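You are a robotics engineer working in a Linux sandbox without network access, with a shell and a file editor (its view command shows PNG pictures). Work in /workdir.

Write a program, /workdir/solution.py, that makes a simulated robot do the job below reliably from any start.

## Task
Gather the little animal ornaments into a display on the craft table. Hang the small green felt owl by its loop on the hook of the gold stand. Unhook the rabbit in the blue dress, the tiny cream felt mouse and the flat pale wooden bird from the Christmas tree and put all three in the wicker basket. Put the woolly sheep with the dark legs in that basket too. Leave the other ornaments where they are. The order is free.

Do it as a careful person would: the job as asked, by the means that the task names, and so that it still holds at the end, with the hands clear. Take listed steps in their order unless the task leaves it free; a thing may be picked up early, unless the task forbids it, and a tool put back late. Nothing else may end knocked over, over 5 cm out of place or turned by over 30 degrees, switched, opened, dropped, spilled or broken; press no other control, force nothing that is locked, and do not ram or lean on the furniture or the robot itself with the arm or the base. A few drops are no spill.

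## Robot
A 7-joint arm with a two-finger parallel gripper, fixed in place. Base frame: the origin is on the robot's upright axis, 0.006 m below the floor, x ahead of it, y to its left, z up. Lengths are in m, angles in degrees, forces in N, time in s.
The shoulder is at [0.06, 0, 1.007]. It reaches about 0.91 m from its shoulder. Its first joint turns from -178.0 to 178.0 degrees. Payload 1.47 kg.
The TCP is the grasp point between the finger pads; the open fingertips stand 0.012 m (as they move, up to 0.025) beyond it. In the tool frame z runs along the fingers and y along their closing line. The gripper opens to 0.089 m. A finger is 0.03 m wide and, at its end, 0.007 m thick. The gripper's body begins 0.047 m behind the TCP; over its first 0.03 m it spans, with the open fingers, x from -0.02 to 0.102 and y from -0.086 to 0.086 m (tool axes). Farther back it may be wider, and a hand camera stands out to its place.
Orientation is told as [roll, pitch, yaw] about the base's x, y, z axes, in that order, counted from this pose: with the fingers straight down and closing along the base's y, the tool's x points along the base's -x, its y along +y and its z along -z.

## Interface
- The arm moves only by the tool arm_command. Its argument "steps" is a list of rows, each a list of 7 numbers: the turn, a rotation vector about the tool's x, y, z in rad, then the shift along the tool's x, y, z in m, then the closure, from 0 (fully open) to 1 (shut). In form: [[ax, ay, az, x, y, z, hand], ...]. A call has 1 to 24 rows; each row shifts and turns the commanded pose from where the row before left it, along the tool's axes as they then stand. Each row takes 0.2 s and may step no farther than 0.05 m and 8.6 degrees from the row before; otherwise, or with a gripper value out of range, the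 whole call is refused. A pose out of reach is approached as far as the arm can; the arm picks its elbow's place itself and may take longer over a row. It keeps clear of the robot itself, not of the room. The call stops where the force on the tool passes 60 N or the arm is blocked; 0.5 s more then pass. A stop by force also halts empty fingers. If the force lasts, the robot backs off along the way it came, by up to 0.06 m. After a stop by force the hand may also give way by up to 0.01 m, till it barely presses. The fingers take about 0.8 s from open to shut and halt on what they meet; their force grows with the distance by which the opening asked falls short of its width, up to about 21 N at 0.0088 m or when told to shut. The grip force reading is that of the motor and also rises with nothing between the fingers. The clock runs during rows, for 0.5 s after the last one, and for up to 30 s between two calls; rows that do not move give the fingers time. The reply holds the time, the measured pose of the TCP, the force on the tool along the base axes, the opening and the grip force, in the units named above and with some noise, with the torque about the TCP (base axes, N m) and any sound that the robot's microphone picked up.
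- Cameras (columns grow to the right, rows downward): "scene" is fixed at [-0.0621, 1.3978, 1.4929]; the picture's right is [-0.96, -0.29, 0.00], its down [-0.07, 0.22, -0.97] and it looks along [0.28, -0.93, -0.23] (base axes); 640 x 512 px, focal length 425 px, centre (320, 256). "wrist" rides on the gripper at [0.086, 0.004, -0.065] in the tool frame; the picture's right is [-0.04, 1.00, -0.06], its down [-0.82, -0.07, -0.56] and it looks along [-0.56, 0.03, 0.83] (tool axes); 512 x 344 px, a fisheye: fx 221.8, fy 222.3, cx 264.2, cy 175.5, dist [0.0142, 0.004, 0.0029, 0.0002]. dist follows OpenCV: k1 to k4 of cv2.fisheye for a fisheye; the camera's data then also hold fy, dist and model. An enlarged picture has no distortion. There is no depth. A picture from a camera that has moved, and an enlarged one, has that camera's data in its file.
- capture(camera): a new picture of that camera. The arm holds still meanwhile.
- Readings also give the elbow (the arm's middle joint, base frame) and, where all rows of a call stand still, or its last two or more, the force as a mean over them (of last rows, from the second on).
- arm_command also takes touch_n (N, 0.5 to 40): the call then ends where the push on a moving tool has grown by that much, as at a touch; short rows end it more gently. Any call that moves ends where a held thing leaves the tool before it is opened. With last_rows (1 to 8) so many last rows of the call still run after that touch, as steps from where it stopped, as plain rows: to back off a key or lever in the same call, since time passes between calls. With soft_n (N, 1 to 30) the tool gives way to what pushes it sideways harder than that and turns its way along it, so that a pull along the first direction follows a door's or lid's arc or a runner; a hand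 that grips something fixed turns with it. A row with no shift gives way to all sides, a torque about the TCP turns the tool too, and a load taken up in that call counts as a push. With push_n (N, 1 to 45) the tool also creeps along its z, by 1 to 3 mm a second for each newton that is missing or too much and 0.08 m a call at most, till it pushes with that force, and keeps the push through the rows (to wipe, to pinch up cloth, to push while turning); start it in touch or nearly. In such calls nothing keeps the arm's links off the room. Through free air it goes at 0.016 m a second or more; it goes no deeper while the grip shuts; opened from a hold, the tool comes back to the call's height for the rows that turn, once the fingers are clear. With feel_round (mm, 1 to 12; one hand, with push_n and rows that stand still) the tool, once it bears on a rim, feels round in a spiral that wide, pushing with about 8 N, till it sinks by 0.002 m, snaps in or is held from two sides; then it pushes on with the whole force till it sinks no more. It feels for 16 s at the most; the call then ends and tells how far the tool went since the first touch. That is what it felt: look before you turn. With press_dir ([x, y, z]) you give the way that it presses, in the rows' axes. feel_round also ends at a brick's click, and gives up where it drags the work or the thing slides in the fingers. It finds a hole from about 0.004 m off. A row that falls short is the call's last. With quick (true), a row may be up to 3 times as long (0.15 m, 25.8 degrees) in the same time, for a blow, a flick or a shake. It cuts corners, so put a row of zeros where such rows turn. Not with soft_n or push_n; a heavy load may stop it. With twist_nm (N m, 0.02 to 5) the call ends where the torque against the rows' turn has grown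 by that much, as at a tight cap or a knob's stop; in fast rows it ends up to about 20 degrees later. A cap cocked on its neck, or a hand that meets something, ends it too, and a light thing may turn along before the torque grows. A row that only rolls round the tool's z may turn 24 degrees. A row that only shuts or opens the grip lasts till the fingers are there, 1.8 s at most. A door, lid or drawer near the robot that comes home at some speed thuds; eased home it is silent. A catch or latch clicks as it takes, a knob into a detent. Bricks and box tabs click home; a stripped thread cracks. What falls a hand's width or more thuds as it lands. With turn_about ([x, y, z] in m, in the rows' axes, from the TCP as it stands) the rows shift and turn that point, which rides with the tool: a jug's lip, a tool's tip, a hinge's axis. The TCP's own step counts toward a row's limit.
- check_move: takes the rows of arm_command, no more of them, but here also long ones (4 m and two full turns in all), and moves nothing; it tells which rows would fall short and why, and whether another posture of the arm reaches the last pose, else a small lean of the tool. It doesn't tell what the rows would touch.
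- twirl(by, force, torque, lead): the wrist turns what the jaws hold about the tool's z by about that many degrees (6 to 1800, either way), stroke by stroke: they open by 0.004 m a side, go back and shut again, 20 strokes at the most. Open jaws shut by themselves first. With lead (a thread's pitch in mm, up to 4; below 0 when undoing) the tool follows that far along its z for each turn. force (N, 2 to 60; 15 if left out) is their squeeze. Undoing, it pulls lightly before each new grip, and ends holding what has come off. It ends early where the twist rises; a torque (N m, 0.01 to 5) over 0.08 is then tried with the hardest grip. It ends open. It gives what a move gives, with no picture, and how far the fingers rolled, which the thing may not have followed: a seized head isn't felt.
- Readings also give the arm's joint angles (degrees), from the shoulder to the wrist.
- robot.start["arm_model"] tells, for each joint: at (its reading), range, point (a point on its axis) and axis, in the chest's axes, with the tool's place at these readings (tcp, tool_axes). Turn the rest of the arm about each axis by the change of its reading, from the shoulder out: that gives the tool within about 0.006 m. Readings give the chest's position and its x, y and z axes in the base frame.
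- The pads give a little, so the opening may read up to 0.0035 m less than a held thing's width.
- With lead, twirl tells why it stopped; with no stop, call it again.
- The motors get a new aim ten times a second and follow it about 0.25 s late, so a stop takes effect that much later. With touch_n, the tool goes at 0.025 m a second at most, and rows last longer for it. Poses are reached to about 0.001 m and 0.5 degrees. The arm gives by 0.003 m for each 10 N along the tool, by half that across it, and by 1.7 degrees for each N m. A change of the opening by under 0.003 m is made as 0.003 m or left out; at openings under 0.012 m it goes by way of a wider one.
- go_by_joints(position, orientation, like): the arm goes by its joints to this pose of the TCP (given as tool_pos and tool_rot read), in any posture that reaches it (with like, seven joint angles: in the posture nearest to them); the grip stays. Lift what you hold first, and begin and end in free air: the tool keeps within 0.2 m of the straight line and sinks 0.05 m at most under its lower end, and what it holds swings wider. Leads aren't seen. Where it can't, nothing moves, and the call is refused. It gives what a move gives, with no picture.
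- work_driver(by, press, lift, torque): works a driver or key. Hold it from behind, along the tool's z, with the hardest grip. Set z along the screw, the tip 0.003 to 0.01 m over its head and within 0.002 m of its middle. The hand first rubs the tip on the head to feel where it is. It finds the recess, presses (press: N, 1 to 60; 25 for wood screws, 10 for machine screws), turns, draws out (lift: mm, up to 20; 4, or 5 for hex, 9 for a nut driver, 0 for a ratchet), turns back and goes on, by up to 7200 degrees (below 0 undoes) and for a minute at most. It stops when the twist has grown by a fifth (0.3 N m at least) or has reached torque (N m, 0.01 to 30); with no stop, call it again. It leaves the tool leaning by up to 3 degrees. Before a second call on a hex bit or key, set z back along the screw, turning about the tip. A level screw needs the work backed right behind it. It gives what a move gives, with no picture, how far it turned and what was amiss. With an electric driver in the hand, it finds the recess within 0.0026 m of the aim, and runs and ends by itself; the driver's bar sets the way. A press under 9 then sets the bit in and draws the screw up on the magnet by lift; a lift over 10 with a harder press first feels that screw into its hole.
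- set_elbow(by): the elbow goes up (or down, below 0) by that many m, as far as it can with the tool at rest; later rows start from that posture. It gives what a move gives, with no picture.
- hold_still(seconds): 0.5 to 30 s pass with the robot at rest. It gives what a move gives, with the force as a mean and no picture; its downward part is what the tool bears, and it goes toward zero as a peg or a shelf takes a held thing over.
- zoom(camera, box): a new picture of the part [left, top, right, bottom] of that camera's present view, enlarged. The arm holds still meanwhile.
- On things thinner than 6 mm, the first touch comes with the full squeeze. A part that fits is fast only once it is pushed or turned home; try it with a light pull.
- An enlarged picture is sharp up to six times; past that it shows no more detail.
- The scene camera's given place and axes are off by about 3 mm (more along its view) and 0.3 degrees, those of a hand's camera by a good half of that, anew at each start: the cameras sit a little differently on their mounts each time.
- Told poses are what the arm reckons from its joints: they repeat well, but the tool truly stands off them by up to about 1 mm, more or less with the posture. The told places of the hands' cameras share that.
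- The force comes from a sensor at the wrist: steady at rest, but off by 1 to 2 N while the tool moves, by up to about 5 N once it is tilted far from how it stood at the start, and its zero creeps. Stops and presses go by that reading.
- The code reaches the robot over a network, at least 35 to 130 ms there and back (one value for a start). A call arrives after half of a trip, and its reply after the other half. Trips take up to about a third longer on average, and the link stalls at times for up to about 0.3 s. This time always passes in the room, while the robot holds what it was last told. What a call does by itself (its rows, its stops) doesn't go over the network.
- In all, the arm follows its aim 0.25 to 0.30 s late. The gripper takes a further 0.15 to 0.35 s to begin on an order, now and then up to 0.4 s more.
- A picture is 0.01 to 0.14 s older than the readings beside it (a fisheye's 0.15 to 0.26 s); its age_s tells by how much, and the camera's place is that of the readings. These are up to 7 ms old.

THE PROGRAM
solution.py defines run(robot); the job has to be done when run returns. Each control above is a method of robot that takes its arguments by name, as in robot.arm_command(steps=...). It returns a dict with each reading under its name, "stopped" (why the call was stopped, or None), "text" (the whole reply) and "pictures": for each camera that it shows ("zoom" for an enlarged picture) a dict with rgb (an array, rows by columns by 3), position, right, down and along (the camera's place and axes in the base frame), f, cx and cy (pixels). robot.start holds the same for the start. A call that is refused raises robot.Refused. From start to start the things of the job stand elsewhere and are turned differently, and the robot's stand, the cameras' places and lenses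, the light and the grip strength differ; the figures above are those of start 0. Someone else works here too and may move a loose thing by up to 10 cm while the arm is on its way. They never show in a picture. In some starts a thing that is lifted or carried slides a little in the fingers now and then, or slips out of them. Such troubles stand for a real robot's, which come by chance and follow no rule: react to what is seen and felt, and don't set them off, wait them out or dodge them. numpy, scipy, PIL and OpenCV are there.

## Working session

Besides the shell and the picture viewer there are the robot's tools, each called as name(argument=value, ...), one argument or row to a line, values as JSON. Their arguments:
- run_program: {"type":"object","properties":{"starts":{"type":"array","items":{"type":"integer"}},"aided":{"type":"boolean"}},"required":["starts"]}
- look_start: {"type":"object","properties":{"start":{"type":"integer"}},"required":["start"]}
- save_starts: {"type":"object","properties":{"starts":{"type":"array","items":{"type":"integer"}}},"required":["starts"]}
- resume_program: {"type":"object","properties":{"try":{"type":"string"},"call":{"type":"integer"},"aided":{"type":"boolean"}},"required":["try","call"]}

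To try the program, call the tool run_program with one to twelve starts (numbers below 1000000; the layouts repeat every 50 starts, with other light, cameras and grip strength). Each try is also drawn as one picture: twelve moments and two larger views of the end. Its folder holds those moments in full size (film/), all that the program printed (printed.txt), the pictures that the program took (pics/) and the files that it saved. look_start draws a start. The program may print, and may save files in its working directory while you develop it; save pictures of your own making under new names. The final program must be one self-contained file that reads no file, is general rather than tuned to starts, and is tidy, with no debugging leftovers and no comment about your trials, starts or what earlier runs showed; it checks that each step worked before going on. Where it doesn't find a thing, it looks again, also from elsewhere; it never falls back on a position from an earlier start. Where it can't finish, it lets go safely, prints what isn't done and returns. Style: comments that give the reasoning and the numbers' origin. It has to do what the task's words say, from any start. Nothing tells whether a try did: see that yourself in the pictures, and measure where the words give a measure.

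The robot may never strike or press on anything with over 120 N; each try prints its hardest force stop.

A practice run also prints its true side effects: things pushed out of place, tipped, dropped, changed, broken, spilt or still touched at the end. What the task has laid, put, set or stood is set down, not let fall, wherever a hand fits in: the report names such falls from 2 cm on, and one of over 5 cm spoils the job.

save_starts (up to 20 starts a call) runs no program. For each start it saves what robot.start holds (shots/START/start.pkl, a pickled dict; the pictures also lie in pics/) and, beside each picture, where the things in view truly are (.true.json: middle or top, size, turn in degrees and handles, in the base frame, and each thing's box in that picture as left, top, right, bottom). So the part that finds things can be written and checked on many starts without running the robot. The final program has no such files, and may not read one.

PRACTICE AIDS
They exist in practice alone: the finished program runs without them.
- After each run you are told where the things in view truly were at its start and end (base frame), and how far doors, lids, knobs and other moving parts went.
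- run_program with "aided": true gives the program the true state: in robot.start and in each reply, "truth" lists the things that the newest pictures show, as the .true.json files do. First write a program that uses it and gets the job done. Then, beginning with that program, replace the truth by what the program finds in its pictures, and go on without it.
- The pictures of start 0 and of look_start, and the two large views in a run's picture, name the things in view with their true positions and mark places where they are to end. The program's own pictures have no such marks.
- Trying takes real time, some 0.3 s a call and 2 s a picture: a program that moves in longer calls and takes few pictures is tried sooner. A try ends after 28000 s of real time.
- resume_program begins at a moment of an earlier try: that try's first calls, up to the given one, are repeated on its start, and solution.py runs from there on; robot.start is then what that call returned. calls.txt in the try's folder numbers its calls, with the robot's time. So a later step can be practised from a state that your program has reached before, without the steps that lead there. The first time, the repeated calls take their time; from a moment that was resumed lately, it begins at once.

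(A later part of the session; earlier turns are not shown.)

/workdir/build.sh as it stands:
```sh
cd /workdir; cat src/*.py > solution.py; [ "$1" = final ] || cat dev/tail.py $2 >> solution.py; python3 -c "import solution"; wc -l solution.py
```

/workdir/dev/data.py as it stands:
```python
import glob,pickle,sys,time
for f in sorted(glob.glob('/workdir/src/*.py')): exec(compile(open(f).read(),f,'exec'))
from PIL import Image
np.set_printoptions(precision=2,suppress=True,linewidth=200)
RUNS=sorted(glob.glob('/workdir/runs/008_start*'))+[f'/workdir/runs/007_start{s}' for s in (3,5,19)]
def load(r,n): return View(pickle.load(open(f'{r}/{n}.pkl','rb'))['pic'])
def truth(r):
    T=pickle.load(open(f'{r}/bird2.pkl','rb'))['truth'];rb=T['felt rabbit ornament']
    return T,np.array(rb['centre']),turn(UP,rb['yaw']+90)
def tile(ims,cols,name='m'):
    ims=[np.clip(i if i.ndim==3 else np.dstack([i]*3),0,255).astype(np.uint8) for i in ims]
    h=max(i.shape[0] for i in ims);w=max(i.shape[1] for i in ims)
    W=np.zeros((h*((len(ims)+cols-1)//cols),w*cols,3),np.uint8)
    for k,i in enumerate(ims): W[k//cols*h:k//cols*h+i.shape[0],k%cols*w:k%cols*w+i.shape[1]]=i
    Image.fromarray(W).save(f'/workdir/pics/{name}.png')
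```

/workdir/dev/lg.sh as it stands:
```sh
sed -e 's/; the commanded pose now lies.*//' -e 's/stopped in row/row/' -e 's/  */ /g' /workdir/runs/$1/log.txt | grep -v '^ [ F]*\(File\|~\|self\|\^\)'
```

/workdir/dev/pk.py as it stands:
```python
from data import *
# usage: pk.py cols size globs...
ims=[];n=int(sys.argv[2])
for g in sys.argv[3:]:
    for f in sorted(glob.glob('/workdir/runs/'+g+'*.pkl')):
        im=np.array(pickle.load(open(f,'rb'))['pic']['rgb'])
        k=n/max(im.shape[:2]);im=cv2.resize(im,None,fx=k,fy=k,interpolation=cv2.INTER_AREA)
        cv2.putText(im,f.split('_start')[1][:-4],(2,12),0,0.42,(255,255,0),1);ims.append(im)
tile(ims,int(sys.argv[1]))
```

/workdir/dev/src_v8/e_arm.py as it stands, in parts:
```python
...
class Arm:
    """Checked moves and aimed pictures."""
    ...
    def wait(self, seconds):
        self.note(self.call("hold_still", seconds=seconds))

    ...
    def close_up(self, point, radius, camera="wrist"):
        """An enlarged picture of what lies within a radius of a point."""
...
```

View /workdir/runs/048_start372/film.png

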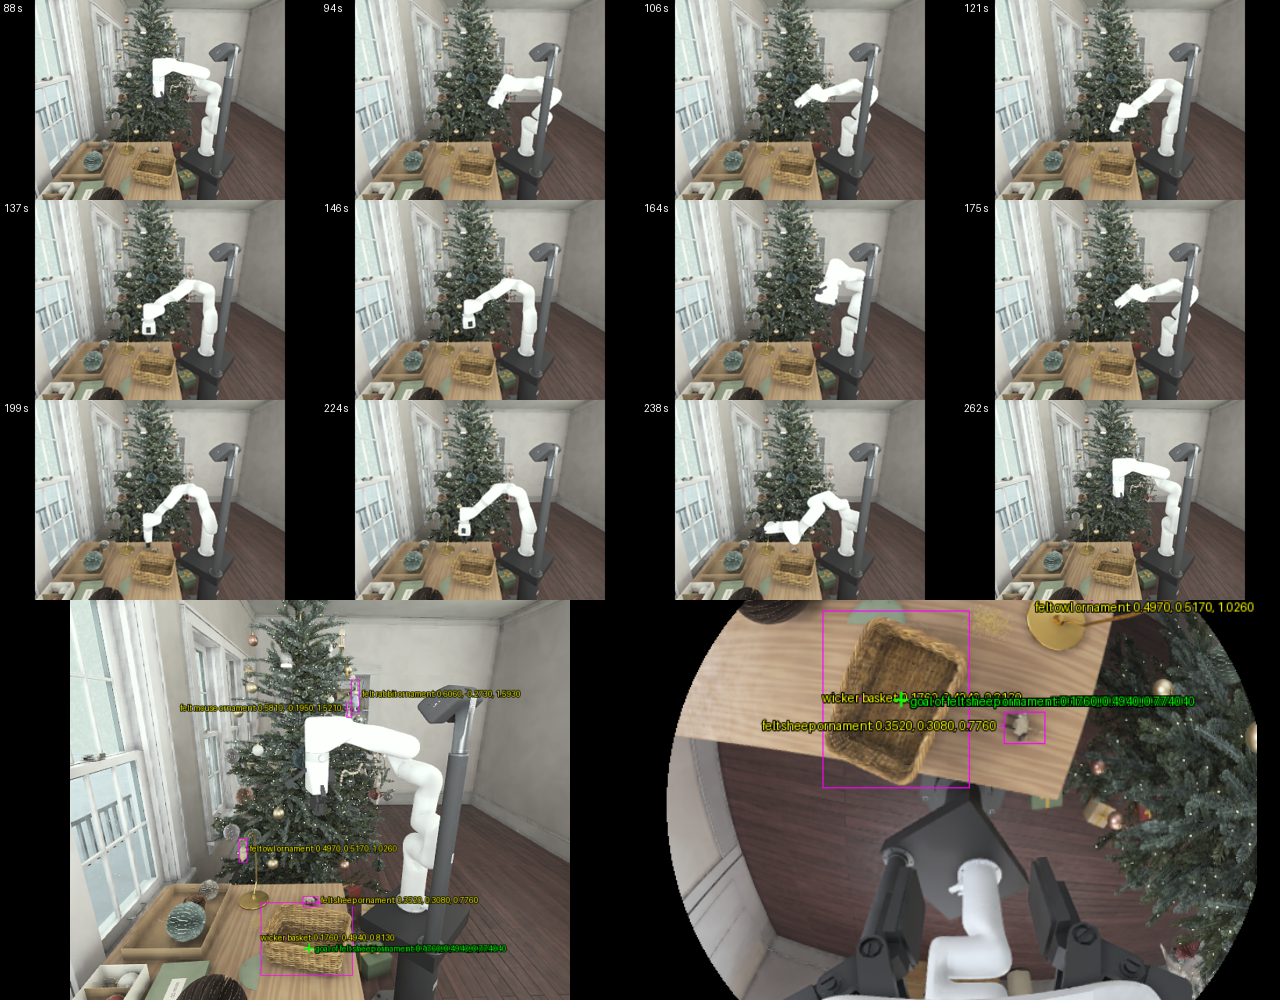

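```bash
cd /workdir; sh dev/lg.sh 045_start418 | grep -n -E "look_at_animal|FIT Lying (fit:)?owl|PRINT" | tail -50 | cut -c1-200
```

```text
23:21 look_at_animal:1193 t32 [0.231 0.243 0.897] [ 46 -46 15 172 10 36 8] [-0.2 -0.3 -0.1] 0.0889 0.0
24:23 look_at_animal:1193 t33 [0.303 0.164 0.897] [ 34 -47 -2 172 3 36 -12] [-0.4 -0.4 -0.2] 0.0889 0.2
27: FIT Lying fit:owl/2 likeness=0.7 middle=[0.329 0.243 0.776] yaw=215.54 origin=[0.309 0.228 0.776]
220: FIT Lying owl/4 likeness=0.68 middle=[0.326 0.241 0.779] yaw=402.94 origin=[0.345 0.258 0.779]
221: FIT Lying owl/4 likeness=0.68 middle=[0.388 0.345 0.786] yaw=308.01 origin=[0.404 0.325 0.786]
222:217 look_at_animal:1193 t364 [0.234 0.244 0.905] [ 43 -47 17 170 13 39 6] [-0.6 0.2 0.2] 0.0889 0.0
223:219 look_at_animal:1193 t366 [0.306 0.165 0.905] [ 32 -47 1 171 6 38 -14] [-0.4 0.4 0. ] 0.0889 0.1
224: FIT Lying owl/2 likeness=0.69 middle=[0.388 0.346 0.776] yaw=307.62 origin=[0.404 0.326 0.776]
225: FIT Lying owl/2 likeness=0.3 middle=[0.241 0.191 0.774] yaw=229.23 origin=[0.224 0.172 0.774]
226: FIT Lying fit:owl/2 likeness=0.69 middle=[0.387 0.345 0.777] yaw=306.6 origin=[0.403 0.325 0.777]
231: FIT Lying fit:owl/1 likeness=0.76 middle=[0.392 0.346 0.777] yaw=309.04 origin=[0.407 0.327 0.777]
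260:PRINT All five animals are in their places.
```

```bash
cd /workdir; sh dev/lg.sh 048_start372 | grep -E "shove|set_fingertips|pick_up|roll_over|fit:owl|fit:sheep|PRINT" | cut -c1-170
```

```text
 FIT Lying fit:sheep/2 likeness=0.51 middle=[0.385 0.343 0.775] yaw=217.72 origin=[0.368 0.333 0.775]
 FIT Lying fit:owl/2 likeness=0.74 middle=[0.386 0.339 0.777] yaw=313.3 origin=[0.404 0.32 0.777]
24 set_fingertips:1271 t119 [0.366 0.263 0.903] [ 41 -18 -1 153 3 27 -9] [-0.1 0.6 0. ] 0.0 18.7
25 set_fingertips:1272 t121 [0.365 0.316 0.901] [ 35 -11 11 147 8 26 40] [-0.3 0.2 0.3] 0.0 18.8
26 set_fingertips:1272 t123 [0.355 0.371 0.901] [ 33 6 19 122 -2 53 100] [-0.1 0.1 -0.3] 0.0 18.9
27 set_fingertips:1274 t128 [0.355 0.371 0.787] [ 35 18 17 127 -9 35 104] [-0.3 0.1 0.3] 0.0 19.3 row 24: TOUCH
28 shove:1289 t129 [0.354 0.371 0.789] [ 34 18 17 127 -9 36 104] [-0.2 0.5 0. ] 0.0 19.1
29 shove:1291 t132 [0.393 0.33 0.789] [ 30 17 15 128 -8 35 97] [-0.2 0.2 0.1] 0.0 18.3
30 shove:1292 t134 [0.354 0.371 0.789] [ 35 18 17 128 -9 36 104] [-0.3 0.1 -0.1] 0.0 19.3
31 shove:1292 t137 [0.356 0.371 0.902] [ 33 6 19 122 -2 53 100] [-0.3 0.1 -0.2] 0.0 18.9
 FIT Lying fit:sheep/2 likeness=0.51 middle=[0.422 0.312 0.777] yaw=240.43 origin=[0.41 0.296 0.777]
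 FIT Lying fit:owl/2 likeness=0.76 middle=[0.423 0.308 0.778] yaw=330.57 origin=[0.445 0.296 0.778]
36 pick_up:1320 t146 [0.423 0.308 0.904] [ 31 6 10 121 -1 53 71] [-0.1 0.2 -0.3] 0.0579 0.0
 FIT Lying fit:owl/1 likeness=0.73 middle=[0.427 0.307 0.778] yaw=332.88 origin=[0.45 0.296 0.778]
38 pick_up:1326 t150 [0.422 0.308 0.834] [ 31 12 9 126 -3 42 72] [-0.2 0.3 -0.1] 0.0579 0.0
39 pick_up:1328 t152 [0.422 0.308 0.807] [ 32 16 9 126 -4 38 73] [-0.2 0.3 -0.2] 0.0579 0.0 row 7: TOUCH
PRINT The owl: the fingers did not meet the table where it was seen.
 FIT Lying fit:sheep/2 likeness=0.5 middle=[0.423 0.312 0.774] yaw=234.17 origin=[0.409 0.298 0.774]
 FIT Lying fit:owl/2 likeness=0.76 middle=[0.424 0.308 0.776] yaw=332.34 origin=[0.446 0.296 0.776]
65 set_fingertips:1271 t188 [0.396 0.235 0.903] [ 34 -17 1 152 5 27 -10] [-0.1 0.3 0. ] 0.0 20.4
66 set_fingertips:1272 t189 [0.403 0.268 0.901] [ 36 -2 2 130 0 52 -24] [0. 0.1 0.3] 0.0 19.8
67 set_fingertips:1274 t195 [0.403 0.268 0.787] [ 36 12 2 136 -1 32 -24] [-0.2 0.1 0.4] 0.0 20.1 row 24: TOUCH
68 shove:1289 t196 [0.404 0.268 0.79 ] [ 36 12 2 136 -1 33 -24] [-0.1 0.1 -0.2] 0.0 19.7
69 shove:1291 t199 [0.429 0.317 0.789] [ 38 19 3 124 -2 36 -20] [ 0.1 -0.1 -0.1] 0.0 19.5
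70 shove:1292 t200 [0.404 0.268 0.789] [ 35 12 3 136 -1 33 -24] [-0.1 0.1 0. ] 0.0 19.4
71 shove:1292 t203 [0.403 0.268 0.902] [ 34 -2 4 130 0 52 -24] [-0.2 -0.1 -0.3] 0.0 19.6
 FIT Lying fit:sheep/2 likeness=0.49 middle=[0.448 0.346 0.776] yaw=213.7 origin=[0.43 0.337 0.776]
 FIT Lying fit:owl/2 likeness=0.75 middle=[0.446 0.342 0.777] yaw=310.87 origin=[0.463 0.323 0.777]
76 pick_up:1320 t212 [0.446 0.343 0.905] [ 30 13 9 112 9 56 82] [-0.3 0.2 0. ] 0.0576 0.0
 FIT Lying fit:owl/1 likeness=0.71 middle=[0.45 0.341 0.777] yaw=310.66 origin=[0.466 0.322 0.777]
78 pick_up:1326 t215 [0.447 0.343 0.834] [ 30 19 9 116 10 46 81] [-0.3 -0.1 0. ] 0.0576 0.1
79 pick_up:1328 t218 [0.446 0.342 0.787] [ 32 24 7 117 11 40 79] [-0.3 -0.1 0.3] 0.0576 0.0 row 11: TOUCH
80 pick_up:1333 t219 [0.446 0.342 0.792] [ 32 24 7 117 11 40 79] [-0.2 -0.1 -0.3] 0.0576 0.0
83 pick_up:1336 t224 [0.447 0.343 0.834] [ 32 19 7 116 10 46 80] [ 0. 0.1 -0.2] 0.0168 26.5
84 pick_up:1336 t226 [0.446 0.342 0.905] [ 32 13 7 112 10 56 82] [-0.5 0.2 -0.4] 0.0168 25.8
```

```bash
cd /workdir/dev; python3 pk.py 4 300 '048_start372/*look_at_animal'
```

```text
(no output)
```

View /workdir/pics/m.png

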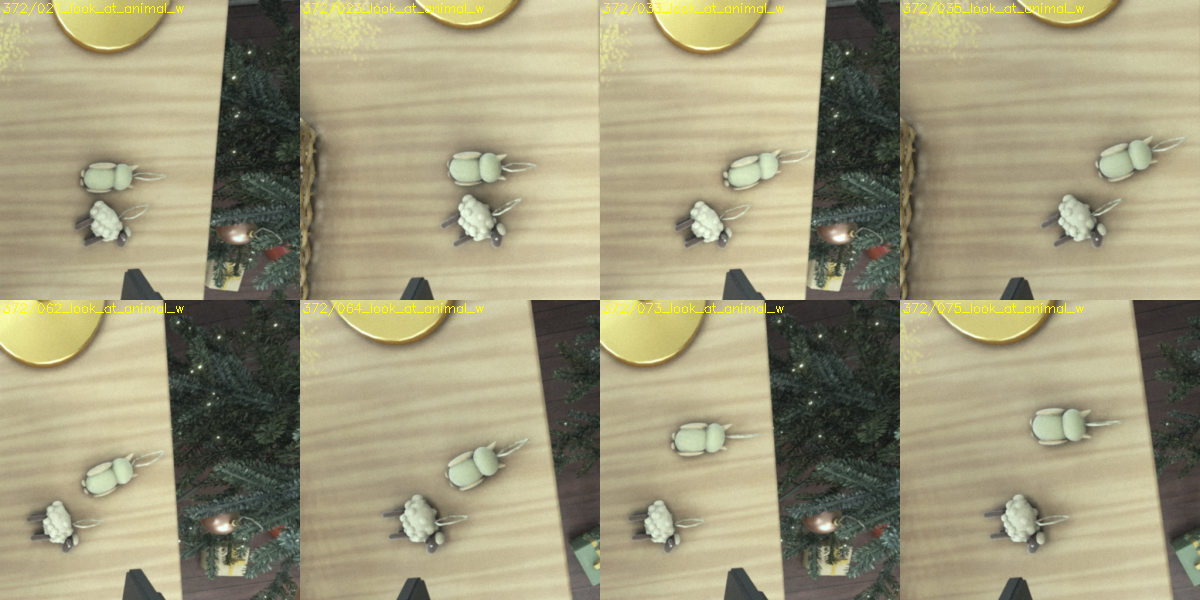

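```bash
cd /workdir; rm -rf dev/src_v9; cp -r src dev/src_v9; sh build.sh final; md5sum solution.py; df -h /workdir | tail -1
```

```text
1572 solution.py
770ed22ef9c993a7b7abc8808bb751ae  solution.py
/dev/vda        252G   13G   69G  16% /
```

run_program(
  starts=[450,451,452,453,454,455,456,457,458,459,460,461],
)

```text
start 450: the program ran to its end; ended at 462 s after 278 calls; force stops 0; side effects: none; picture: runs/049_start450/film.png
truly, at the start (base frame, m): felt owl ornament middle [0.328, 0.458, 0.779], turned 52.0 degrees; display stand hook top [0.444, 0.634, 1.068], turned -121.0 degrees; wooden bird ornament middle [0.522, -0.063, 1.397], turned -39.0 degrees; wicker basket middle [0.071, 0.564, 0.814], turned 137.0 degrees; felt rabbit ornament middle [0.587, -0.119, 1.596], turned -39.0 degrees; felt mouse ornament middle [0.556, -0.043, 1.524], turned -39.0 degrees; felt sheep ornament middle [0.275, 0.346, 0.779], turned 54.0 degrees; large lace bow middle [0.443, -0.175, 1.133], turned -39.0 degrees; large ribbon bow middle [0.474, -0.251, 1.245], turned -39.0 degrees; teal paper honeycomb ball middle [0.662, 0.172, 1.309], turned -39.0 degrees; pink paper honeycomb drop middle [0.511, -0.239, 1.07], turned -39.0 degrees; knitted skate ornament middle [0.543, -0.292, 1.331], turned -39.0 degrees
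truly, at the end (base frame, m): felt owl ornament middle [0.435, 0.639, 1.029], turned -179.0 degrees; display stand hook top [0.444, 0.634, 1.068], turned -121.0 degrees; wooden bird ornament middle [0.142, 0.542, 0.784], turned 170.0 degrees; wicker basket middle [0.07, 0.565, 0.814], turned 137.0 degrees; felt rabbit ornament middle [0.073, 0.553, 0.796], turned 53.0 degrees; felt mouse ornament middle [0.071, 0.604, 0.787], turned 118.0 degrees; felt sheep ornament middle [-0.001, 0.608, 0.789], turned 110.0 degrees
truly, parts that move: green fold-out ornament cover turns from 0 (shut) to 355 (open) degrees: -0 at the start, -0 to -0 on the way, -0 at the end; brown fold-out ornament cover turns from 0 (shut) to 355 (open) degrees: 354.8 at the start, 354.8 to 354.8 on the way, 354.8 at the end
The sheep: it slipped from the fingers.
All five animals are in their places.

start 451: the program ran to its end; ended at 455 s after 267 calls; force stops 0; side effects: none; picture: runs/049_start451/film.png
truly, at the start (base frame, m): felt owl ornament middle [0.469, 0.384, 0.77], turned 44.0 degrees; display stand hook top [0.575, 0.567, 1.058], turned -122.0 degrees; wooden bird ornament middle [0.587, -0.159, 1.387], turned -47.0 degrees; wicker basket middle [0.232, 0.564, 0.805], turned -59.0 degrees; felt rabbit ornament middle [0.643, -0.223, 1.586], turned -47.0 degrees; felt mouse ornament middle [0.623, -0.143, 1.514], turned -47.0 degrees; felt sheep ornament middle [0.4, 0.281, 0.769], turned 45.0 degrees; large lace bow middle [0.492, -0.258, 1.123], turned -47.0 degrees; large ribbon bow middle [0.512, -0.338, 1.235], turned -47.0 degrees; pink paper honeycomb drop middle [0.55, -0.332, 1.06], turned -47.0 degrees; teal paper honeycomb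 ball middle [0.758, 0.054, 1.299], turned -47.0 degrees
truly, at the end (base frame, m): felt owl ornament middle [0.568, 0.571, 1.019], turned -179.0 degrees; display stand hook top [0.575, 0.567, 1.058], turned -122.0 degrees; wooden bird ornament middle [0.292, 0.513, 0.772], turned 134.0 degrees; wicker basket middle [0.233, 0.566, 0.805], turned -59.0 degrees; felt rabbit ornament middle [0.231, 0.587, 0.795], turned -165.0 degrees; felt mouse ornament middle [0.203, 0.543, 0.773], turned -63.0 degrees; felt sheep ornament middle [0.258, 0.586, 0.777], turned 117.0 degrees
truly, parts that move: green fold-out ornament cover turns from 0 (shut) to 355 (open) degrees: -0 at the start, -0 to -0 on the way, -0 at the end; brown fold-out ornament cover turns from 0 (shut) to 355 (open) degrees: 354.8 at the start, 354.8 to 354.8 on the way, 354.8 at the end
All five animals are in their places.

start 452: the program ran to its end; ended at 428 s after 258 calls; force stops 0; side effects: none; picture: runs/049_start452/film.png
truly, at the start (base frame, m): felt owl ornament middle [0.391, 0.319, 0.782], turned 48.0 degrees; display stand hook top [0.502, 0.495, 1.071], turned -152.0 degrees; wooden bird ornament middle [0.532, -0.219, 1.399], turned -45.0 degrees; wicker basket middle [0.162, 0.462, 0.817], turned -10.0 degrees; felt rabbit ornament middle [0.591, -0.28, 1.598], turned -45.0 degrees; felt mouse ornament middle [0.568, -0.202, 1.526], turned -45.0 degrees; felt sheep ornament middle [0.326, 0.214, 0.781], turned 50.0 degrees; large lace bow middle [0.442, -0.322, 1.135], turned -45.0 degrees; teal paper honeycomb ball middle [0.695, 0.002, 1.311], turned -45.0 degrees; large ribbon bow middle [0.465, -0.401, 1.247], turned -45.0 degrees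; pink paper honeycomb drop middle [0.503, -0.393, 1.072], turned -45.0 degrees
truly, at the end (base frame, m): felt owl ornament middle [0.498, 0.504, 1.032], turned 151.0 degrees; display stand hook top [0.502, 0.495, 1.071], turned -152.0 degrees; wooden bird ornament middle [0.105, 0.463, 0.788], turned 99.0 degrees; wicker basket middle [0.163, 0.465, 0.817], turned -10.0 degrees; felt rabbit ornament middle [0.183, 0.455, 0.8], turned 80.0 degrees; felt mouse ornament middle [0.208, 0.48, 0.789], turned 123.0 degrees; felt sheep ornament middle [0.158, 0.504, 0.789], turned 179.0 degrees
truly, parts that move: green fold-out ornament cover turns from 0 (shut) to 355 (open) degrees: -0 at the start, -0 to -0 on the way, -0 at the end; brown fold-out ornament cover turns from 0 (shut) to 355 (open) degrees: 354.8 at the start, 354.8 to 354.8 on the way, 354.8 at the end
All five animals are in their places.

start 453: the program ran to its end; ended at 431 s after 261 calls; force stops 0; side effects: owl does not stay where it was left; picture: runs/049_start453/film.png
truly, at the start (base frame, m): felt owl ornament middle [0.524, 0.017, 0.772], turned 4.0 degrees; display stand hook top [0.719, 0.054, 1.061], turned -158.0 degrees; wooden bird ornament middle [0.265, -0.476, 1.39], turned -87.0 degrees; wicker basket middle [0.461, 0.336, 0.807], turned -65.0 degrees; felt rabbit ornament middle [0.268, -0.561, 1.589], turned -87.0 degrees; felt mouse ornament middle [0.303, -0.487, 1.517], turned -87.0 degrees; felt sheep ornament middle [0.405, -0.019, 0.771], turned 5.0 degrees
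truly, at the end (base frame, m): felt owl ornament middle [0.727, 0.033, 1.021], turned 133.0 degrees; display stand hook top [0.719, 0.054, 1.061], turned -158.0 degrees; wooden bird ornament middle [0.42, 0.408, 0.799], turned -26.0 degrees; wicker basket middle [0.463, 0.338, 0.807], turned -65.0 degrees; felt rabbit ornament middle [0.466, 0.318, 0.806], turned 53.0 degrees; felt mouse ornament middle [0.504, 0.307, 0.779], turned 86.0 degrees; felt sheep ornament middle [0.493, 0.362, 0.779], turned 113.0 degrees
truly, parts that move: green fold-out ornament cover turns from 0 (shut) to 355 (open) degrees: -0 at the start, -0 to -0 on the way, -0 at the end; brown fold-out ornament cover turns from 0 (shut) to 355 (open) degrees: 354.8 at the start, 354.8 to 354.8 on the way, 354.8 at the end
All five animals are in their places.

start 454: the program ran to its end; ended at 743 s after 461 calls; force stops 0; side effects: none; picture: runs/049_start454/film.png
truly, at the start (base frame, m): felt owl ornament middle [0.535, 0.016, 0.783], turned 3.0 degrees; display stand hook top [0.754, 0.037, 1.072], turned -177.0 degrees; wicker basket middle [0.524, 0.333, 0.817], turned 80.0 degrees; felt rabbit ornament middle [0.258, -0.551, 1.6], turned -89.0 degrees; felt mouse ornament middle [0.296, -0.479, 1.528], turned -89.0 degrees; felt sheep ornament middle [0.416, -0.014, 0.782], turned 5.0 degrees
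truly, at the end (base frame, m): felt owl ornament middle [0.753, 0.048, 1.033], turned 128.0 degrees; display stand hook top [0.754, 0.037, 1.072], turned -177.0 degrees; wooden bird ornament middle [0.525, 0.3, 0.786], turned -164.0 degrees; wicker basket middle [0.526, 0.336, 0.817], turned 80.0 degrees; felt rabbit ornament middle [0.528, 0.376, 0.793], turned -38.0 degrees; felt mouse ornament middle [0.558, 0.359, 0.79], turned 60.0 degrees; felt sheep ornament middle [0.561, 0.333, 0.804], turned -144.0 degrees
truly, parts that move: green fold-out ornament cover turns from 0 (shut) to 355 (open) degrees: -0 at the start, -0 to -0 on the way, -0 at the end; right table drawer slides from 0 (shut) to 320 (open) mm: 0 at the start, 0 to 0 on the way, 0 at the end; brown fold-out ornament cover turns from 0 (shut) to 355 (open) degrees: 354.8 at the start, 354.8 to 354.8 on the way, 354.8 at the end
The rabbit: the basket was not seen on the table.
The rabbit: the basket was not seen on the table.
The rabbit: the basket was not seen on the table.
The rabbit: the basket was not seen on the table.
The rabbit: the basket was not seen on the table.
Not done: the rabbit.

start 455: the program ran to its end; ended at 524 s after 305 calls; force stops 0; side effects: none; picture: runs/049_start455/film.png
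truly, at the start (base frame, m): felt owl ornament middle [0.532, -0.006, 0.78], turned -1.0 degrees; display stand hook top [0.76, 0.032, 1.069], turned 161.0 degrees; wicker basket middle [0.487, 0.367, 0.813], turned -86.0 degrees; felt rabbit ornament middle [0.227, -0.562, 1.596], turned -92.0 degrees; felt mouse ornament middle [0.269, -0.491, 1.524], turned -92.0 degrees; felt sheep ornament middle [0.407, -0.032, 0.779], turned 1.0 degrees
truly, at the end (base frame, m): felt owl ornament middle [0.754, 0.016, 1.029], turned 92.0 degrees; display stand hook top [0.76, 0.032, 1.069], turned 161.0 degrees; wooden bird ornament middle [0.475, 0.278, 0.782], turned 100.0 degrees; wicker basket middle [0.489, 0.367, 0.813], turned -86.0 degrees; felt rabbit ornament middle [0.487, 0.389, 0.81], turned -148.0 degrees; felt mouse ornament middle [0.465, 0.376, 0.782], turned -132.0 degrees; felt sheep ornament middle [0.52, 0.374, 0.787], turned 87.0 degrees
truly, parts that move: green fold-out ornament cover turns from 0 (shut) to 355 (open) degrees: -0 at the start, -0 to -0 on the way, -0 at the end; right table drawer slides from 0 (shut) to 320 (open) mm: 0 at the start, 0 to 0 on the way, 0 at the end; brown fold-out ornament cover turns from 0 (shut) to 355 (open) degrees: 354.8 at the start, 354.8 to 354.8 on the way, 354.8 at the end
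The sheep: it slipped from the fingers.
The sheep: it was not seen in the basket.
All five animals are in their places.

start 456: the program ran to its end; ended at 453 s after 271 calls; force stops 0; side effects: none; picture: runs/049_start456/film.png
truly, at the start (base frame, m): felt owl ornament middle [0.432, 0.42, 0.781], turned 47.0 degrees; display stand hook top [0.551, 0.572, 1.07], turned -129.0 degrees; wooden bird ornament middle [0.582, -0.115, 1.399], turned -44.0 degrees; wicker basket middle [0.22, 0.553, 0.817], turned -56.0 degrees; felt rabbit ornament middle [0.642, -0.176, 1.598], turned -44.0 degrees; felt mouse ornament middle [0.617, -0.097, 1.525], turned -44.0 degrees; felt sheep ornament middle [0.37, 0.313, 0.78], turned 49.0 degrees; large lace bow middle [0.494, -0.22, 1.134], turned -44.0 degrees; large ribbon bow middle [0.518, -0.298, 1.247], turned -44.0 degrees; pink paper honeycomb drop middle [0.556, -0.29, 1.072], turned -44.0 degrees; teal paper honeycomb ball middle [0.741, 0.108, 1.311], turned -44.0 degrees; knitted skate ornament middle [0.583, -0.345, 1.333], turned -44.0 degrees
truly, at the end (base frame, m): felt owl ornament middle [0.543, 0.579, 1.031], turned 172.0 degrees; display stand hook top [0.551, 0.572, 1.07], turned -130.0 degrees; wooden bird ornament middle [0.239, 0.504, 0.785], turned -124.0 degrees; wicker basket middle [0.218, 0.554, 0.817], turned -57.0 degrees; felt rabbit ornament middle [0.176, 0.579, 0.794], turned 126.0 degrees; felt mouse ornament middle [0.27, 0.526, 0.785], turned 112.0 degrees; felt sheep ornament middle [0.229, 0.584, 0.802], turned -109.0 degrees
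truly, parts that move: green fold-out ornament cover turns from 0 (shut) to 355 (open) degrees: -0 at the start, -0 to -0 on the way, -0 at the end; right table drawer slides from 0 (shut) to 320 (open) mm: 0 at the start, 0 to 0 on the way, 0 at the end; brown fold-out ornament cover turns from 0 (shut) to 355 (open) degrees: 354.8 at the start, 354.8 to 354.8 on the way, 354.8 at the end
All five animals are in their places.

start 457: the program ran to its end; ended at 445 s after 264 calls; force stops 0; side effects: none; picture: runs/049_start457/film.png
truly, at the start (base frame, m): felt owl ornament middle [0.389, 0.324, 0.778], turned 45.0 degrees; display stand hook top [0.494, 0.484, 1.067], turned -126.0 degrees; wooden bird ornament middle [0.522, -0.218, 1.395], turned -45.0 degrees; wicker basket middle [0.197, 0.449, 0.813], turned -47.0 degrees; felt rabbit ornament middle [0.58, -0.28, 1.594], turned -45.0 degrees; felt mouse ornament middle [0.557, -0.201, 1.522], turned -45.0 degrees; felt sheep ornament middle [0.32, 0.216, 0.777], turned 47.0 degrees; large lace bow middle [0.431, -0.32, 1.131], turned -45.0 degrees; teal paper honeycomb ball middle [0.686, 0.001, 1.307], turned -45.0 degrees; large ribbon bow middle [0.453, -0.399, 1.243], turned -45.0 degrees; pink paper honeycomb drop middle [0.491, -0.392, 1.068], turned -45.0 degrees
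truly, at the end (base frame, m): felt owl ornament middle [0.483, 0.492, 1.028], turned 164.0 degrees; display stand hook top [0.494, 0.484, 1.067], turned -126.0 degrees; wooden bird ornament middle [0.128, 0.467, 0.78], turned -6.0 degrees; wicker basket middle [0.197, 0.449, 0.813], turned -47.0 degrees; felt rabbit ornament middle [0.209, 0.428, 0.8], turned 72.0 degrees; felt mouse ornament middle [0.185, 0.414, 0.785], turned -57.0 degrees; felt sheep ornament middle [0.226, 0.466, 0.785], turned 125.0 degrees
truly, parts that move: green fold-out ornament cover turns from 0 (shut) to 355 (open) degrees: -0 at the start, -0 to -0 on the way, -0 at the end; brown fold-out ornament cover turns from 0 (shut) to 355 (open) degrees: 354.8 at the start, 354.8 to 354.8 on the way, 354.8 at the end
All five animals are in their places.

start 458: the program ran to its end; ended at 449 s after 264 calls; force stops 0; side effects: none; picture: runs/049_start458/film.png
truly, at the start (base frame, m): felt owl ornament middle [0.613, 0.08, 0.768], turned 3.0 degrees; display stand hook top [0.816, 0.112, 1.057], turned -165.0 degrees; wooden bird ornament middle [0.35, -0.41, 1.386], turned -88.0 degrees; wicker basket middle [0.503, 0.284, 0.804], turned -98.0 degrees; felt rabbit ornament middle [0.351, -0.495, 1.585], turned -88.0 degrees; felt mouse ornament middle [0.387, -0.422, 1.513], turned -88.0 degrees; felt sheep ornament middle [0.494, 0.046, 0.768], turned 5.0 degrees; large lace bow middle [0.214, -0.424, 1.122], turned -88.0 degrees; teal paper honeycomb ball middle [0.619, -0.359, 1.298], turned -88.0 degrees
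truly, at the end (base frame, m): felt owl ornament middle [0.818, 0.122, 1.018], turned 134.0 degrees; display stand hook top [0.821, 0.113, 1.057], turned -167.0 degrees; wooden bird ornament middle [0.511, 0.227, 0.771], turned -178.0 degrees; wicker basket middle [0.508, 0.286, 0.804], turned -97.0 degrees; felt rabbit ornament middle [0.507, 0.312, 0.794], turned -165.0 degrees; felt mouse ornament middle [0.475, 0.288, 0.772], turned -113.0 degrees; felt sheep ornament middle [0.542, 0.289, 0.776], turned 82.0 degrees
truly, parts that move: green fold-out ornament cover turns from 0 (shut) to 355 (open) degrees: -0 at the start, -0 to -0 on the way, -0 at the end; brown fold-out ornament cover turns from 0 (shut) to 355 (open) degrees: 354.8 at the start, 354.8 to 354.8 on the way, 354.8 at the end
All five animals are in their places.

start 459: the program ran to its end; ended at 436 s after 264 calls; force stops 0; side effects: none; picture: runs/049_start459/film.png
truly, at the start (base frame, m): felt owl ornament middle [0.413, 0.376, 0.772], turned 39.0 degrees; display stand hook top [0.538, 0.527, 1.061], turned -145.0 degrees; wicker basket middle [0.187, 0.542, 0.808], turned 32.0 degrees; felt rabbit ornament middle [0.534, -0.246, 1.588], turned -52.0 degrees; felt mouse ornament middle [0.521, -0.165, 1.516], turned -52.0 degrees; felt sheep ornament middle [0.333, 0.277, 0.771], turned 41.0 degrees; large lace bow middle [0.381, -0.269, 1.125], turned -52.0 degrees; teal paper honeycomb ball middle [0.672, 0.021, 1.301], turned -52.0 degrees; large ribbon bow middle [0.395, -0.35, 1.238], turned -52.0 degrees; pink paper honeycomb drop middle [0.433, -0.347, 1.062], turned -52.0 degrees; knitted skate ornament middle [0.453, -0.406, 1.324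], turned -52.0 degrees
truly, at the end (base frame, m): felt owl ornament middle [0.531, 0.537, 1.022], turned 148.0 degrees; display stand hook top [0.538, 0.528, 1.061], turned -146.0 degrees; wooden bird ornament middle [0.231, 0.616, 0.775], turned -138.0 degrees; wicker basket middle [0.186, 0.544, 0.808], turned 32.0 degrees; felt rabbit ornament middle [0.168, 0.54, 0.808], turned -38.0 degrees; felt mouse ornament middle [0.182, 0.504, 0.779], turned -160.0 degrees; felt sheep ornament middle [0.181, 0.56, 0.779], turned 25.0 degrees
truly, parts that move: green fold-out ornament cover turns from 0 (shut) to 355 (open) degrees: -0 at the start, -0 to -0 on the way, -0 at the end; brown fold-out ornament cover turns from 0 (shut) to 355 (open) degrees: 354.8 at the start, 354.8 to 354.8 on the way, 354.8 at the end
All five animals are in their places.

start 460: the program ran to its end; ended at 479 s after 270 calls; force stops 0; side effects: none; picture: runs/049_start460/film.png
truly, at the start (base frame, m): felt owl ornament middle [0.407, 0.584, 0.78], turned 51.0 degrees; display stand hook top [0.491, 0.744, 1.069], turned -114.0 degrees; wooden bird ornament middle [0.592, 0.059, 1.398], turned -40.0 degrees; wicker basket middle [0.181, 0.68, 0.816], turned -14.0 degrees; felt rabbit ornament middle [0.656, 0.003, 1.597], turned -40.0 degrees; felt mouse ornament middle [0.626, 0.079, 1.525], turned -40.0 degrees; felt sheep ornament middle [0.352, 0.473, 0.779], turned 52.0 degrees; large lace bow middle [0.511, -0.051, 1.133], turned -40.0 degrees; large ribbon bow middle [0.54, -0.128, 1.246], turned -40.0 degrees; pink paper honeycomb drop middle [0.577, -0.117, 1.071], turned -40.0 degrees; knitted skate ornament middle [0.608,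 -0.17, 1.332], turned -40.0 degrees; white paper honeycomb drop middle [0.569, -0.229, 1.056], turned -40.0 degrees; large bead garland middle [0.733, -0.123, 1.23]
truly, at the end (base frame, m): felt owl ornament middle [0.504, 0.738, 1.029], turned 177.0 degrees; display stand hook top [0.491, 0.744, 1.069], turned -114.0 degrees; wooden bird ornament middle [0.233, 0.718, 0.807], turned 68.0 degrees; wicker basket middle [0.225, 0.731, 0.816], turned -13.0 degrees; felt rabbit ornament middle [0.261, 0.729, 0.808], turned -15.0 degrees; felt mouse ornament middle [0.29, 0.755, 0.783], turned 165.0 degrees; felt sheep ornament middle [0.212, 0.763, 0.787], turned -167.0 degrees
truly, parts that move: right table drawer slides from 0 (shut) to 320 (open) mm: 0 at the start, 0 to 0 on the way, 0 at the end; green fold-out ornament cover turns from 0 (shut) to 355 (open) degrees: -0 at the start, -0 to -0 on the way, -0 at the end; brown fold-out ornament cover turns from 0 (shut) to 355 (open) degrees: 354.8 at the start, 354.8 to 354.8 on the way, 354.8 at the end
All five animals are in their places.

start 461: the program ran to its end; ended at 431 s after 265 calls; force stops 0; side effects: none; picture: runs/049_start461/film.png
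truly, at the start (base frame, m): felt owl ornament middle [0.392, 0.351, 0.78], turned 41.0 degrees; display stand hook top [0.502, 0.515, 1.069], turned -131.0 degrees; wooden bird ornament middle [0.487, -0.198, 1.397], turned -50.0 degrees; wicker basket middle [0.15, 0.535, 0.816], turned -47.0 degrees; felt rabbit ornament middle [0.54, -0.264, 1.596], turned -50.0 degrees; felt mouse ornament middle [0.524, -0.183, 1.524], turned -50.0 degrees; felt sheep ornament middle [0.32, 0.251, 0.779], turned 43.0 degrees; large lace bow middle [0.389, -0.292, 1.133], turned -50.0 degrees; teal paper honeycomb ball middle [0.668, 0.008, 1.309], turned -50.0 degrees; large ribbon bow middle [0.405, -0.373, 1.245], turned -50.0 degrees; pink paper honeycomb drop middle [0.443, -0.368, 1.07], turned -50.0 degrees
truly, at the end (base frame, m): felt owl ornament middle [0.494, 0.521, 1.029], turned 169.0 degrees; display stand hook top [0.502, 0.515, 1.069], turned -131.0 degrees; wooden bird ornament middle [0.117, 0.618, 0.782], turned -45.0 degrees; wicker basket middle [0.15, 0.536, 0.816], turned -47.0 degrees; felt rabbit ornament middle [0.156, 0.516, 0.817], turned 75.0 degrees; felt mouse ornament middle [0.164, 0.567, 0.787], turned 127.0 degrees; felt sheep ornament middle [0.174, 0.532, 0.787], turned -53.0 degrees
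truly, parts that move: green fold-out ornament cover turns from 0 (shut) to 355 (open) degrees: -0 at the start, -0 to -0 on the way, -0 at the end; brown fold-out ornament cover turns from 0 (shut) to 355 (open) degrees: 354.8 at the start, 354.8 to 354.8 on the way, 354.8 at the end
All five animals are in their places.
```

```bash
cd /workdir; ls runs/049_start453 runs/049_start453/pics | tail -30; tail -25 runs/049_start453/calls.txt | cut -c1-220; cat dev/pk.py
```

```text
250_wrist.json
250_wrist.png
253_zoom.json
253_zoom.png
255_zoom.json
255_zoom.png
257_zoom.json
257_zoom.png
258_zoom.json
258_zoom.png
260_zoom.json
260_zoom.png
262_zoom.json
262_zoom.png
265_zoom.json
265_zoom.png
279_zoom.json
279_zoom.png
280_zoom.json
280_zoom.png
286_zoom.json
286_zoom.png
287_zoom.json
287_zoom.png
288_zoom.json
288_zoom.png
294_zoom.json
294_zoom.png
295_zoom.json
295_zoom.png
237 399.8 s arm_command
238 400.7 s set_elbow
239 403.3 s arm_command
240 404.3 s arm_command
241 408.1 s arm_command
242 408.2 s zoom
243 408.2 s zoom
244 409.5 s arm_command
245 410.9 s arm_command
246 412.3 s arm_command
247 413.5 s arm_command
248 413.5 s zoom
249 413.6 s zoom
250 413.9 s zoom
251 415.0 s arm_command
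252 416.6 s arm_command
253 418.4 s arm_command
254 420.0 s arm_command
255 422.4 s arm_command
256 422.4 s zoom
257 422.5 s zoom
258 424.7 s arm_command
259 427.3 s arm_command
260 429.6 s arm_command
261 431.2 s go_by_joints
from data import *
# usage: pk.py cols size globs...
ims=[];n=int(sys.argv[2])
for g in sys.argv[3:]:
    for f in sorted(glob.glob('/workdir/runs/'+g+'*.pkl')):
        im=np.array(pickle.load(open(f,'rb'))['pic']['rgb'])
        k=n/max(im.shape[:2]);im=cv2.resize(im,None,fx=k,fy=k,interpolation=cv2.INTER_AREA)
        cv2.putText(im,f.split('_start')[1][:-4],(2,12),0,0.42,(255,255,0),1);ims.append(im)
tile(ims,int(sys.argv[1]))
```

View /workdir/runs/049_start453/film.png

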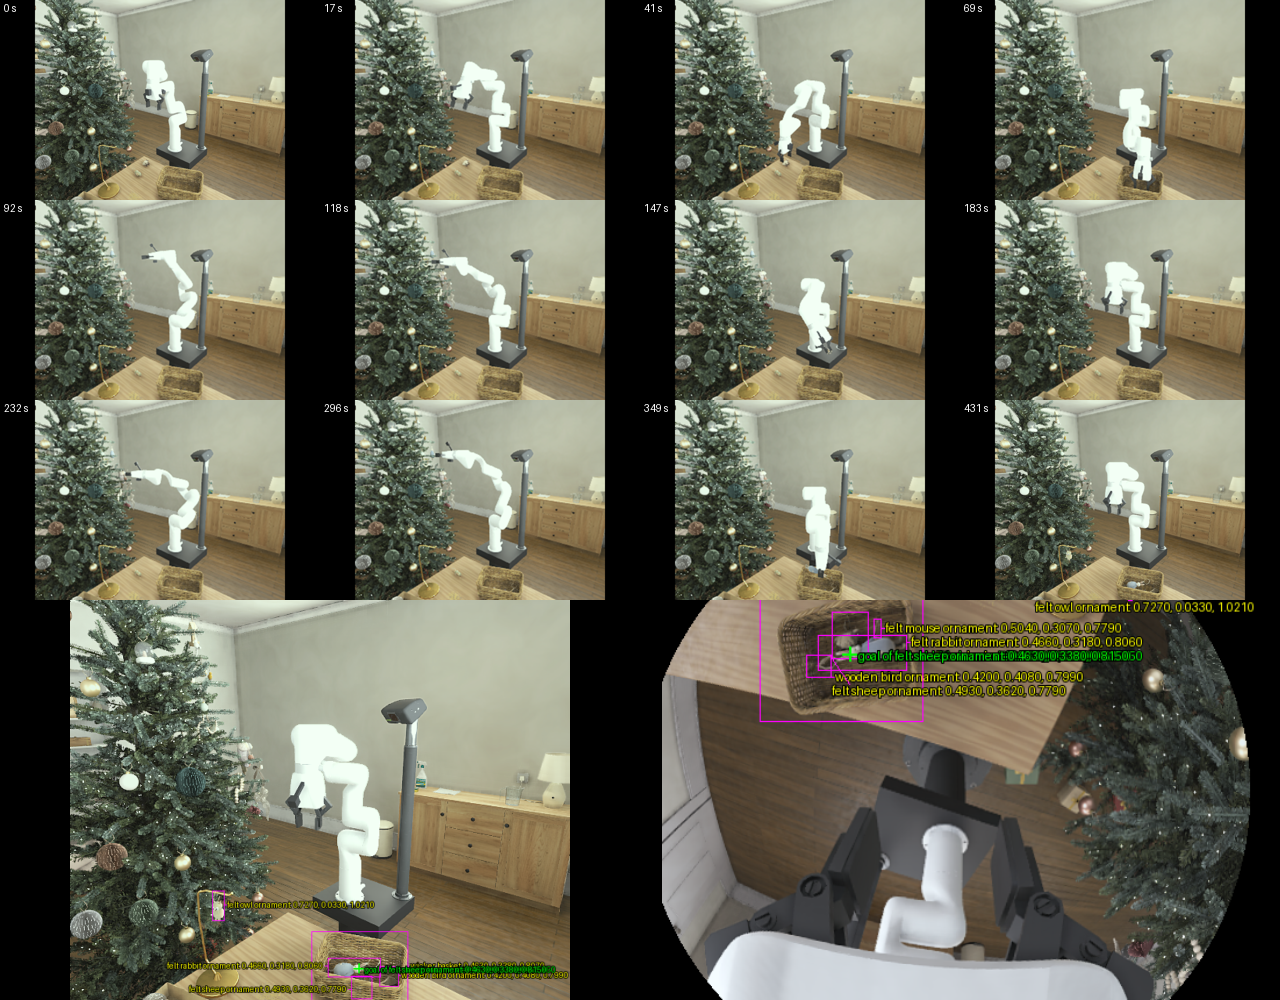

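```bash
cd /workdir/dev; cat > pp.py <<'EOF'
from data import *
# usage: pp.py cols size run:lastN ...   (pictures from pics/)
ims=[];n=int(sys.argv[2])
for g in sys.argv[3:]:
    run,sel=g.split(':')
    fs=sorted(glob.glob('/workdir/runs/'+run+'/pics/*.png'))
    fs=fs[-int(sel):] if sel.isdigit() else sorted(glob.glob('/workdir/runs/'+run+'/pics/'+sel+'.png'))
    for f in fs:
        im=cv2.imread(f)[...,::-1].copy()
        k=n/max(im.shape[:2]);im=cv2.resize(im,None,fx=k,fy=k,interpolation=cv2.INTER_AREA)
        cv2.putText(im,f.split('_start')[1][:-4].replace('/pics',''),(2,12),0,0.42,(255,255,0),1);ims.append(im)
tile(ims,int(sys.argv[1]))
EOF
python3 pp.py 5 280 049_start453:5 049_start455:5 049_start460:5 049_start458:5
```

```text
(no output)
```

View /workdir/pics/m.png

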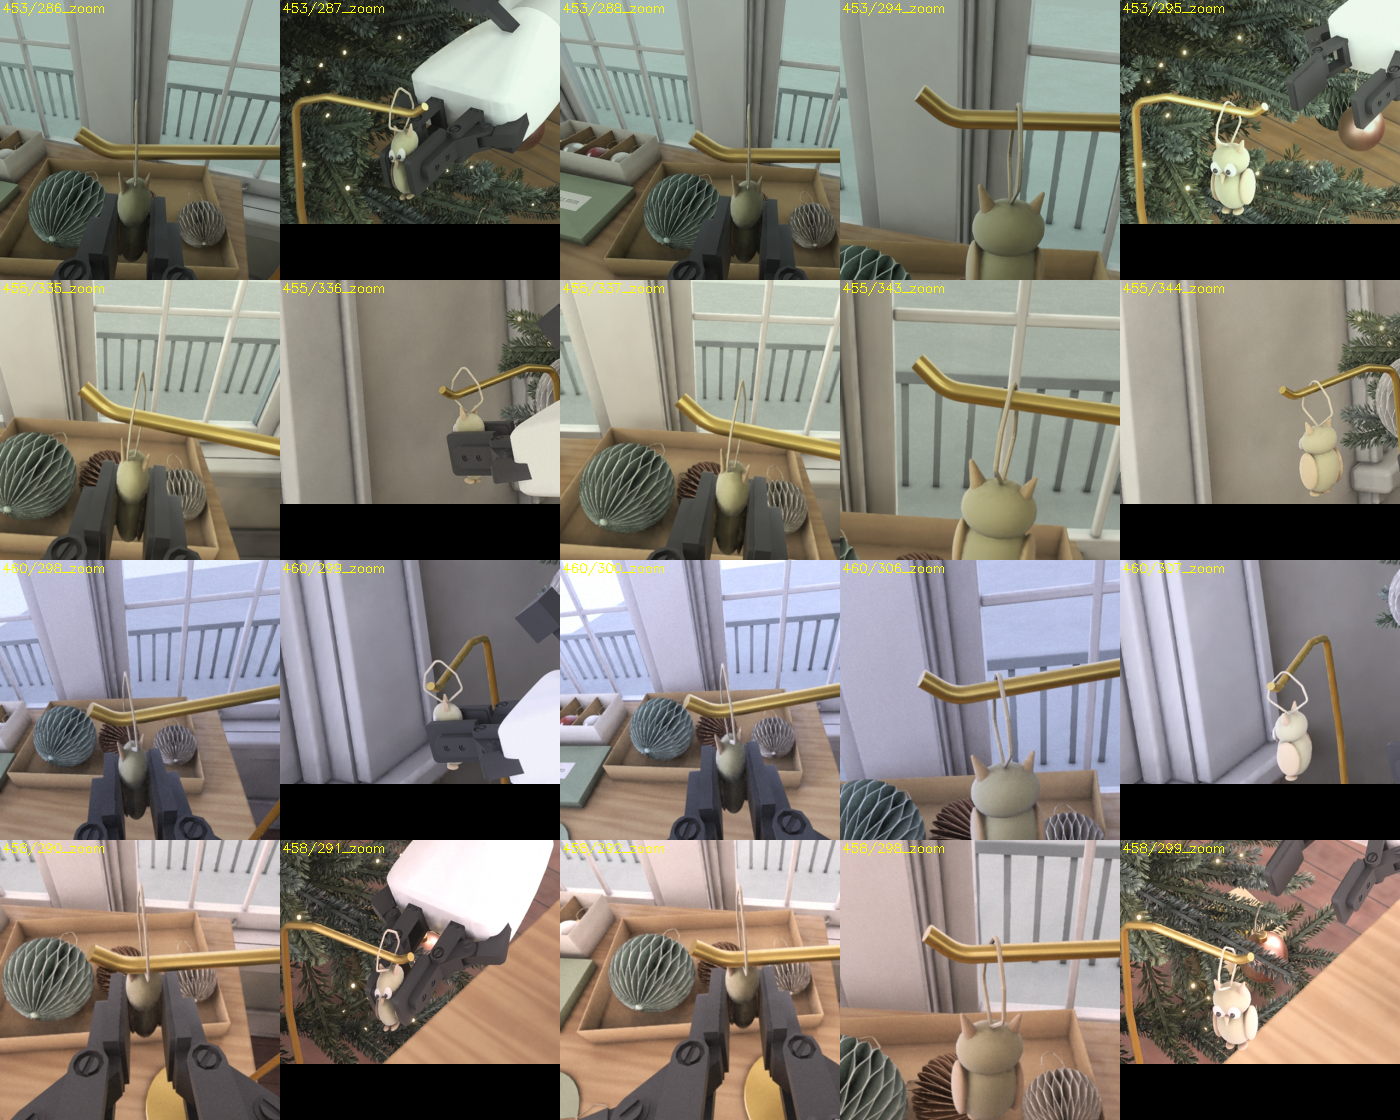

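```bash
cd /workdir; cat > dev/x12.py <<'EOF'

def _run(robot):
    arm = Arm(robot)
    for i in range(15):
        arm.close_up(np.array([0.722, 0.04, 1.04]), 0.07)
        arm.wait([0.5, 0.6, 0.7, 1, 2, 2, 3, 3, 5, 5, 5, 10, 10, 10, 10][i])
EOF
sh build.sh dev dev/x12.py; ls runs/049_start453; cat runs/049_start453/*.json 2>/dev/null | head -c 600
```

```text
1640 solution.py
calls.txt
film
film.png
pics
printed.txt
solution.py
```

resume_program(
  try="049_start453",
  call=255,
)

```text
start 453: the program ran to its end; ended at 500 s after 32 calls; force stops 0; side effects: none; picture: runs/050_start453/film.png
truly, at the start (base frame, m): felt owl ornament middle [0.524, 0.017, 0.772], turned 4.0 degrees; display stand hook top [0.719, 0.054, 1.061], turned -158.0 degrees; wooden bird ornament middle [0.265, -0.476, 1.39], turned -87.0 degrees; wicker basket middle [0.461, 0.336, 0.807], turned -65.0 degrees; felt rabbit ornament middle [0.268, -0.561, 1.589], turned -87.0 degrees; felt mouse ornament middle [0.303, -0.487, 1.517], turned -87.0 degrees; felt sheep ornament middle [0.405, -0.019, 0.771], turned 5.0 degrees
truly, at the end (base frame, m): felt owl ornament middle [0.751, 0.018, 0.788], turned -14.0 degrees; display stand hook top [0.719, 0.054, 1.061], turned -158.0 degrees; wooden bird ornament middle [0.42, 0.408, 0.799], turned -26.0 degrees; wicker basket middle [0.463, 0.338, 0.807], turned -65.0 degrees; felt rabbit ornament middle [0.466, 0.318, 0.806], turned 53.0 degrees; felt sheep ornament middle [0.493, 0.362, 0.779], turned 113.0 degrees; ornament display stand middle [0.733, 0.019, 0.914], turned -158.0 degrees; bauble middle [0.651, -0.309, 1.042], turned -87.0 degrees; mint paper honeycomb ball middle [0.883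, 0.227, 0.819], turned 104.0 degrees; brown paper honeycomb drop middle [0.921, 0.143, 0.793], turned -135.0 degrees; small cream paper honeycomb ball middle [0.945, 0.022, 0.8], turned 100.0 degrees; small green fold-out paper ornament middle [0.67, 0.315, 0.759], turned -97.0 degrees; green fold-out ornament cover middle [0.657, 0.335, 0.761], turned to -0.0 degrees (shut 0.0, open 355.0); bauble middle [0.683, -0.27, 0.782], turned -87.0 degrees; shallow card tray middle [0.922, 0.159, 0.781], turned -73.0 degrees; small green paper honeycomb ball middle [0.795, -0.329, 0.901], turned -87.0 degrees
truly, parts that move: green fold-out ornament cover turns from 0 (shut) to 355 (open) degrees: -0 at the start, -0 to -0 on the way, -0 at the end
```

```bash
cd /workdir/dev; python3 pk.py 5 280 '050_start453/*_run_w'
```

```text
(no output)
```

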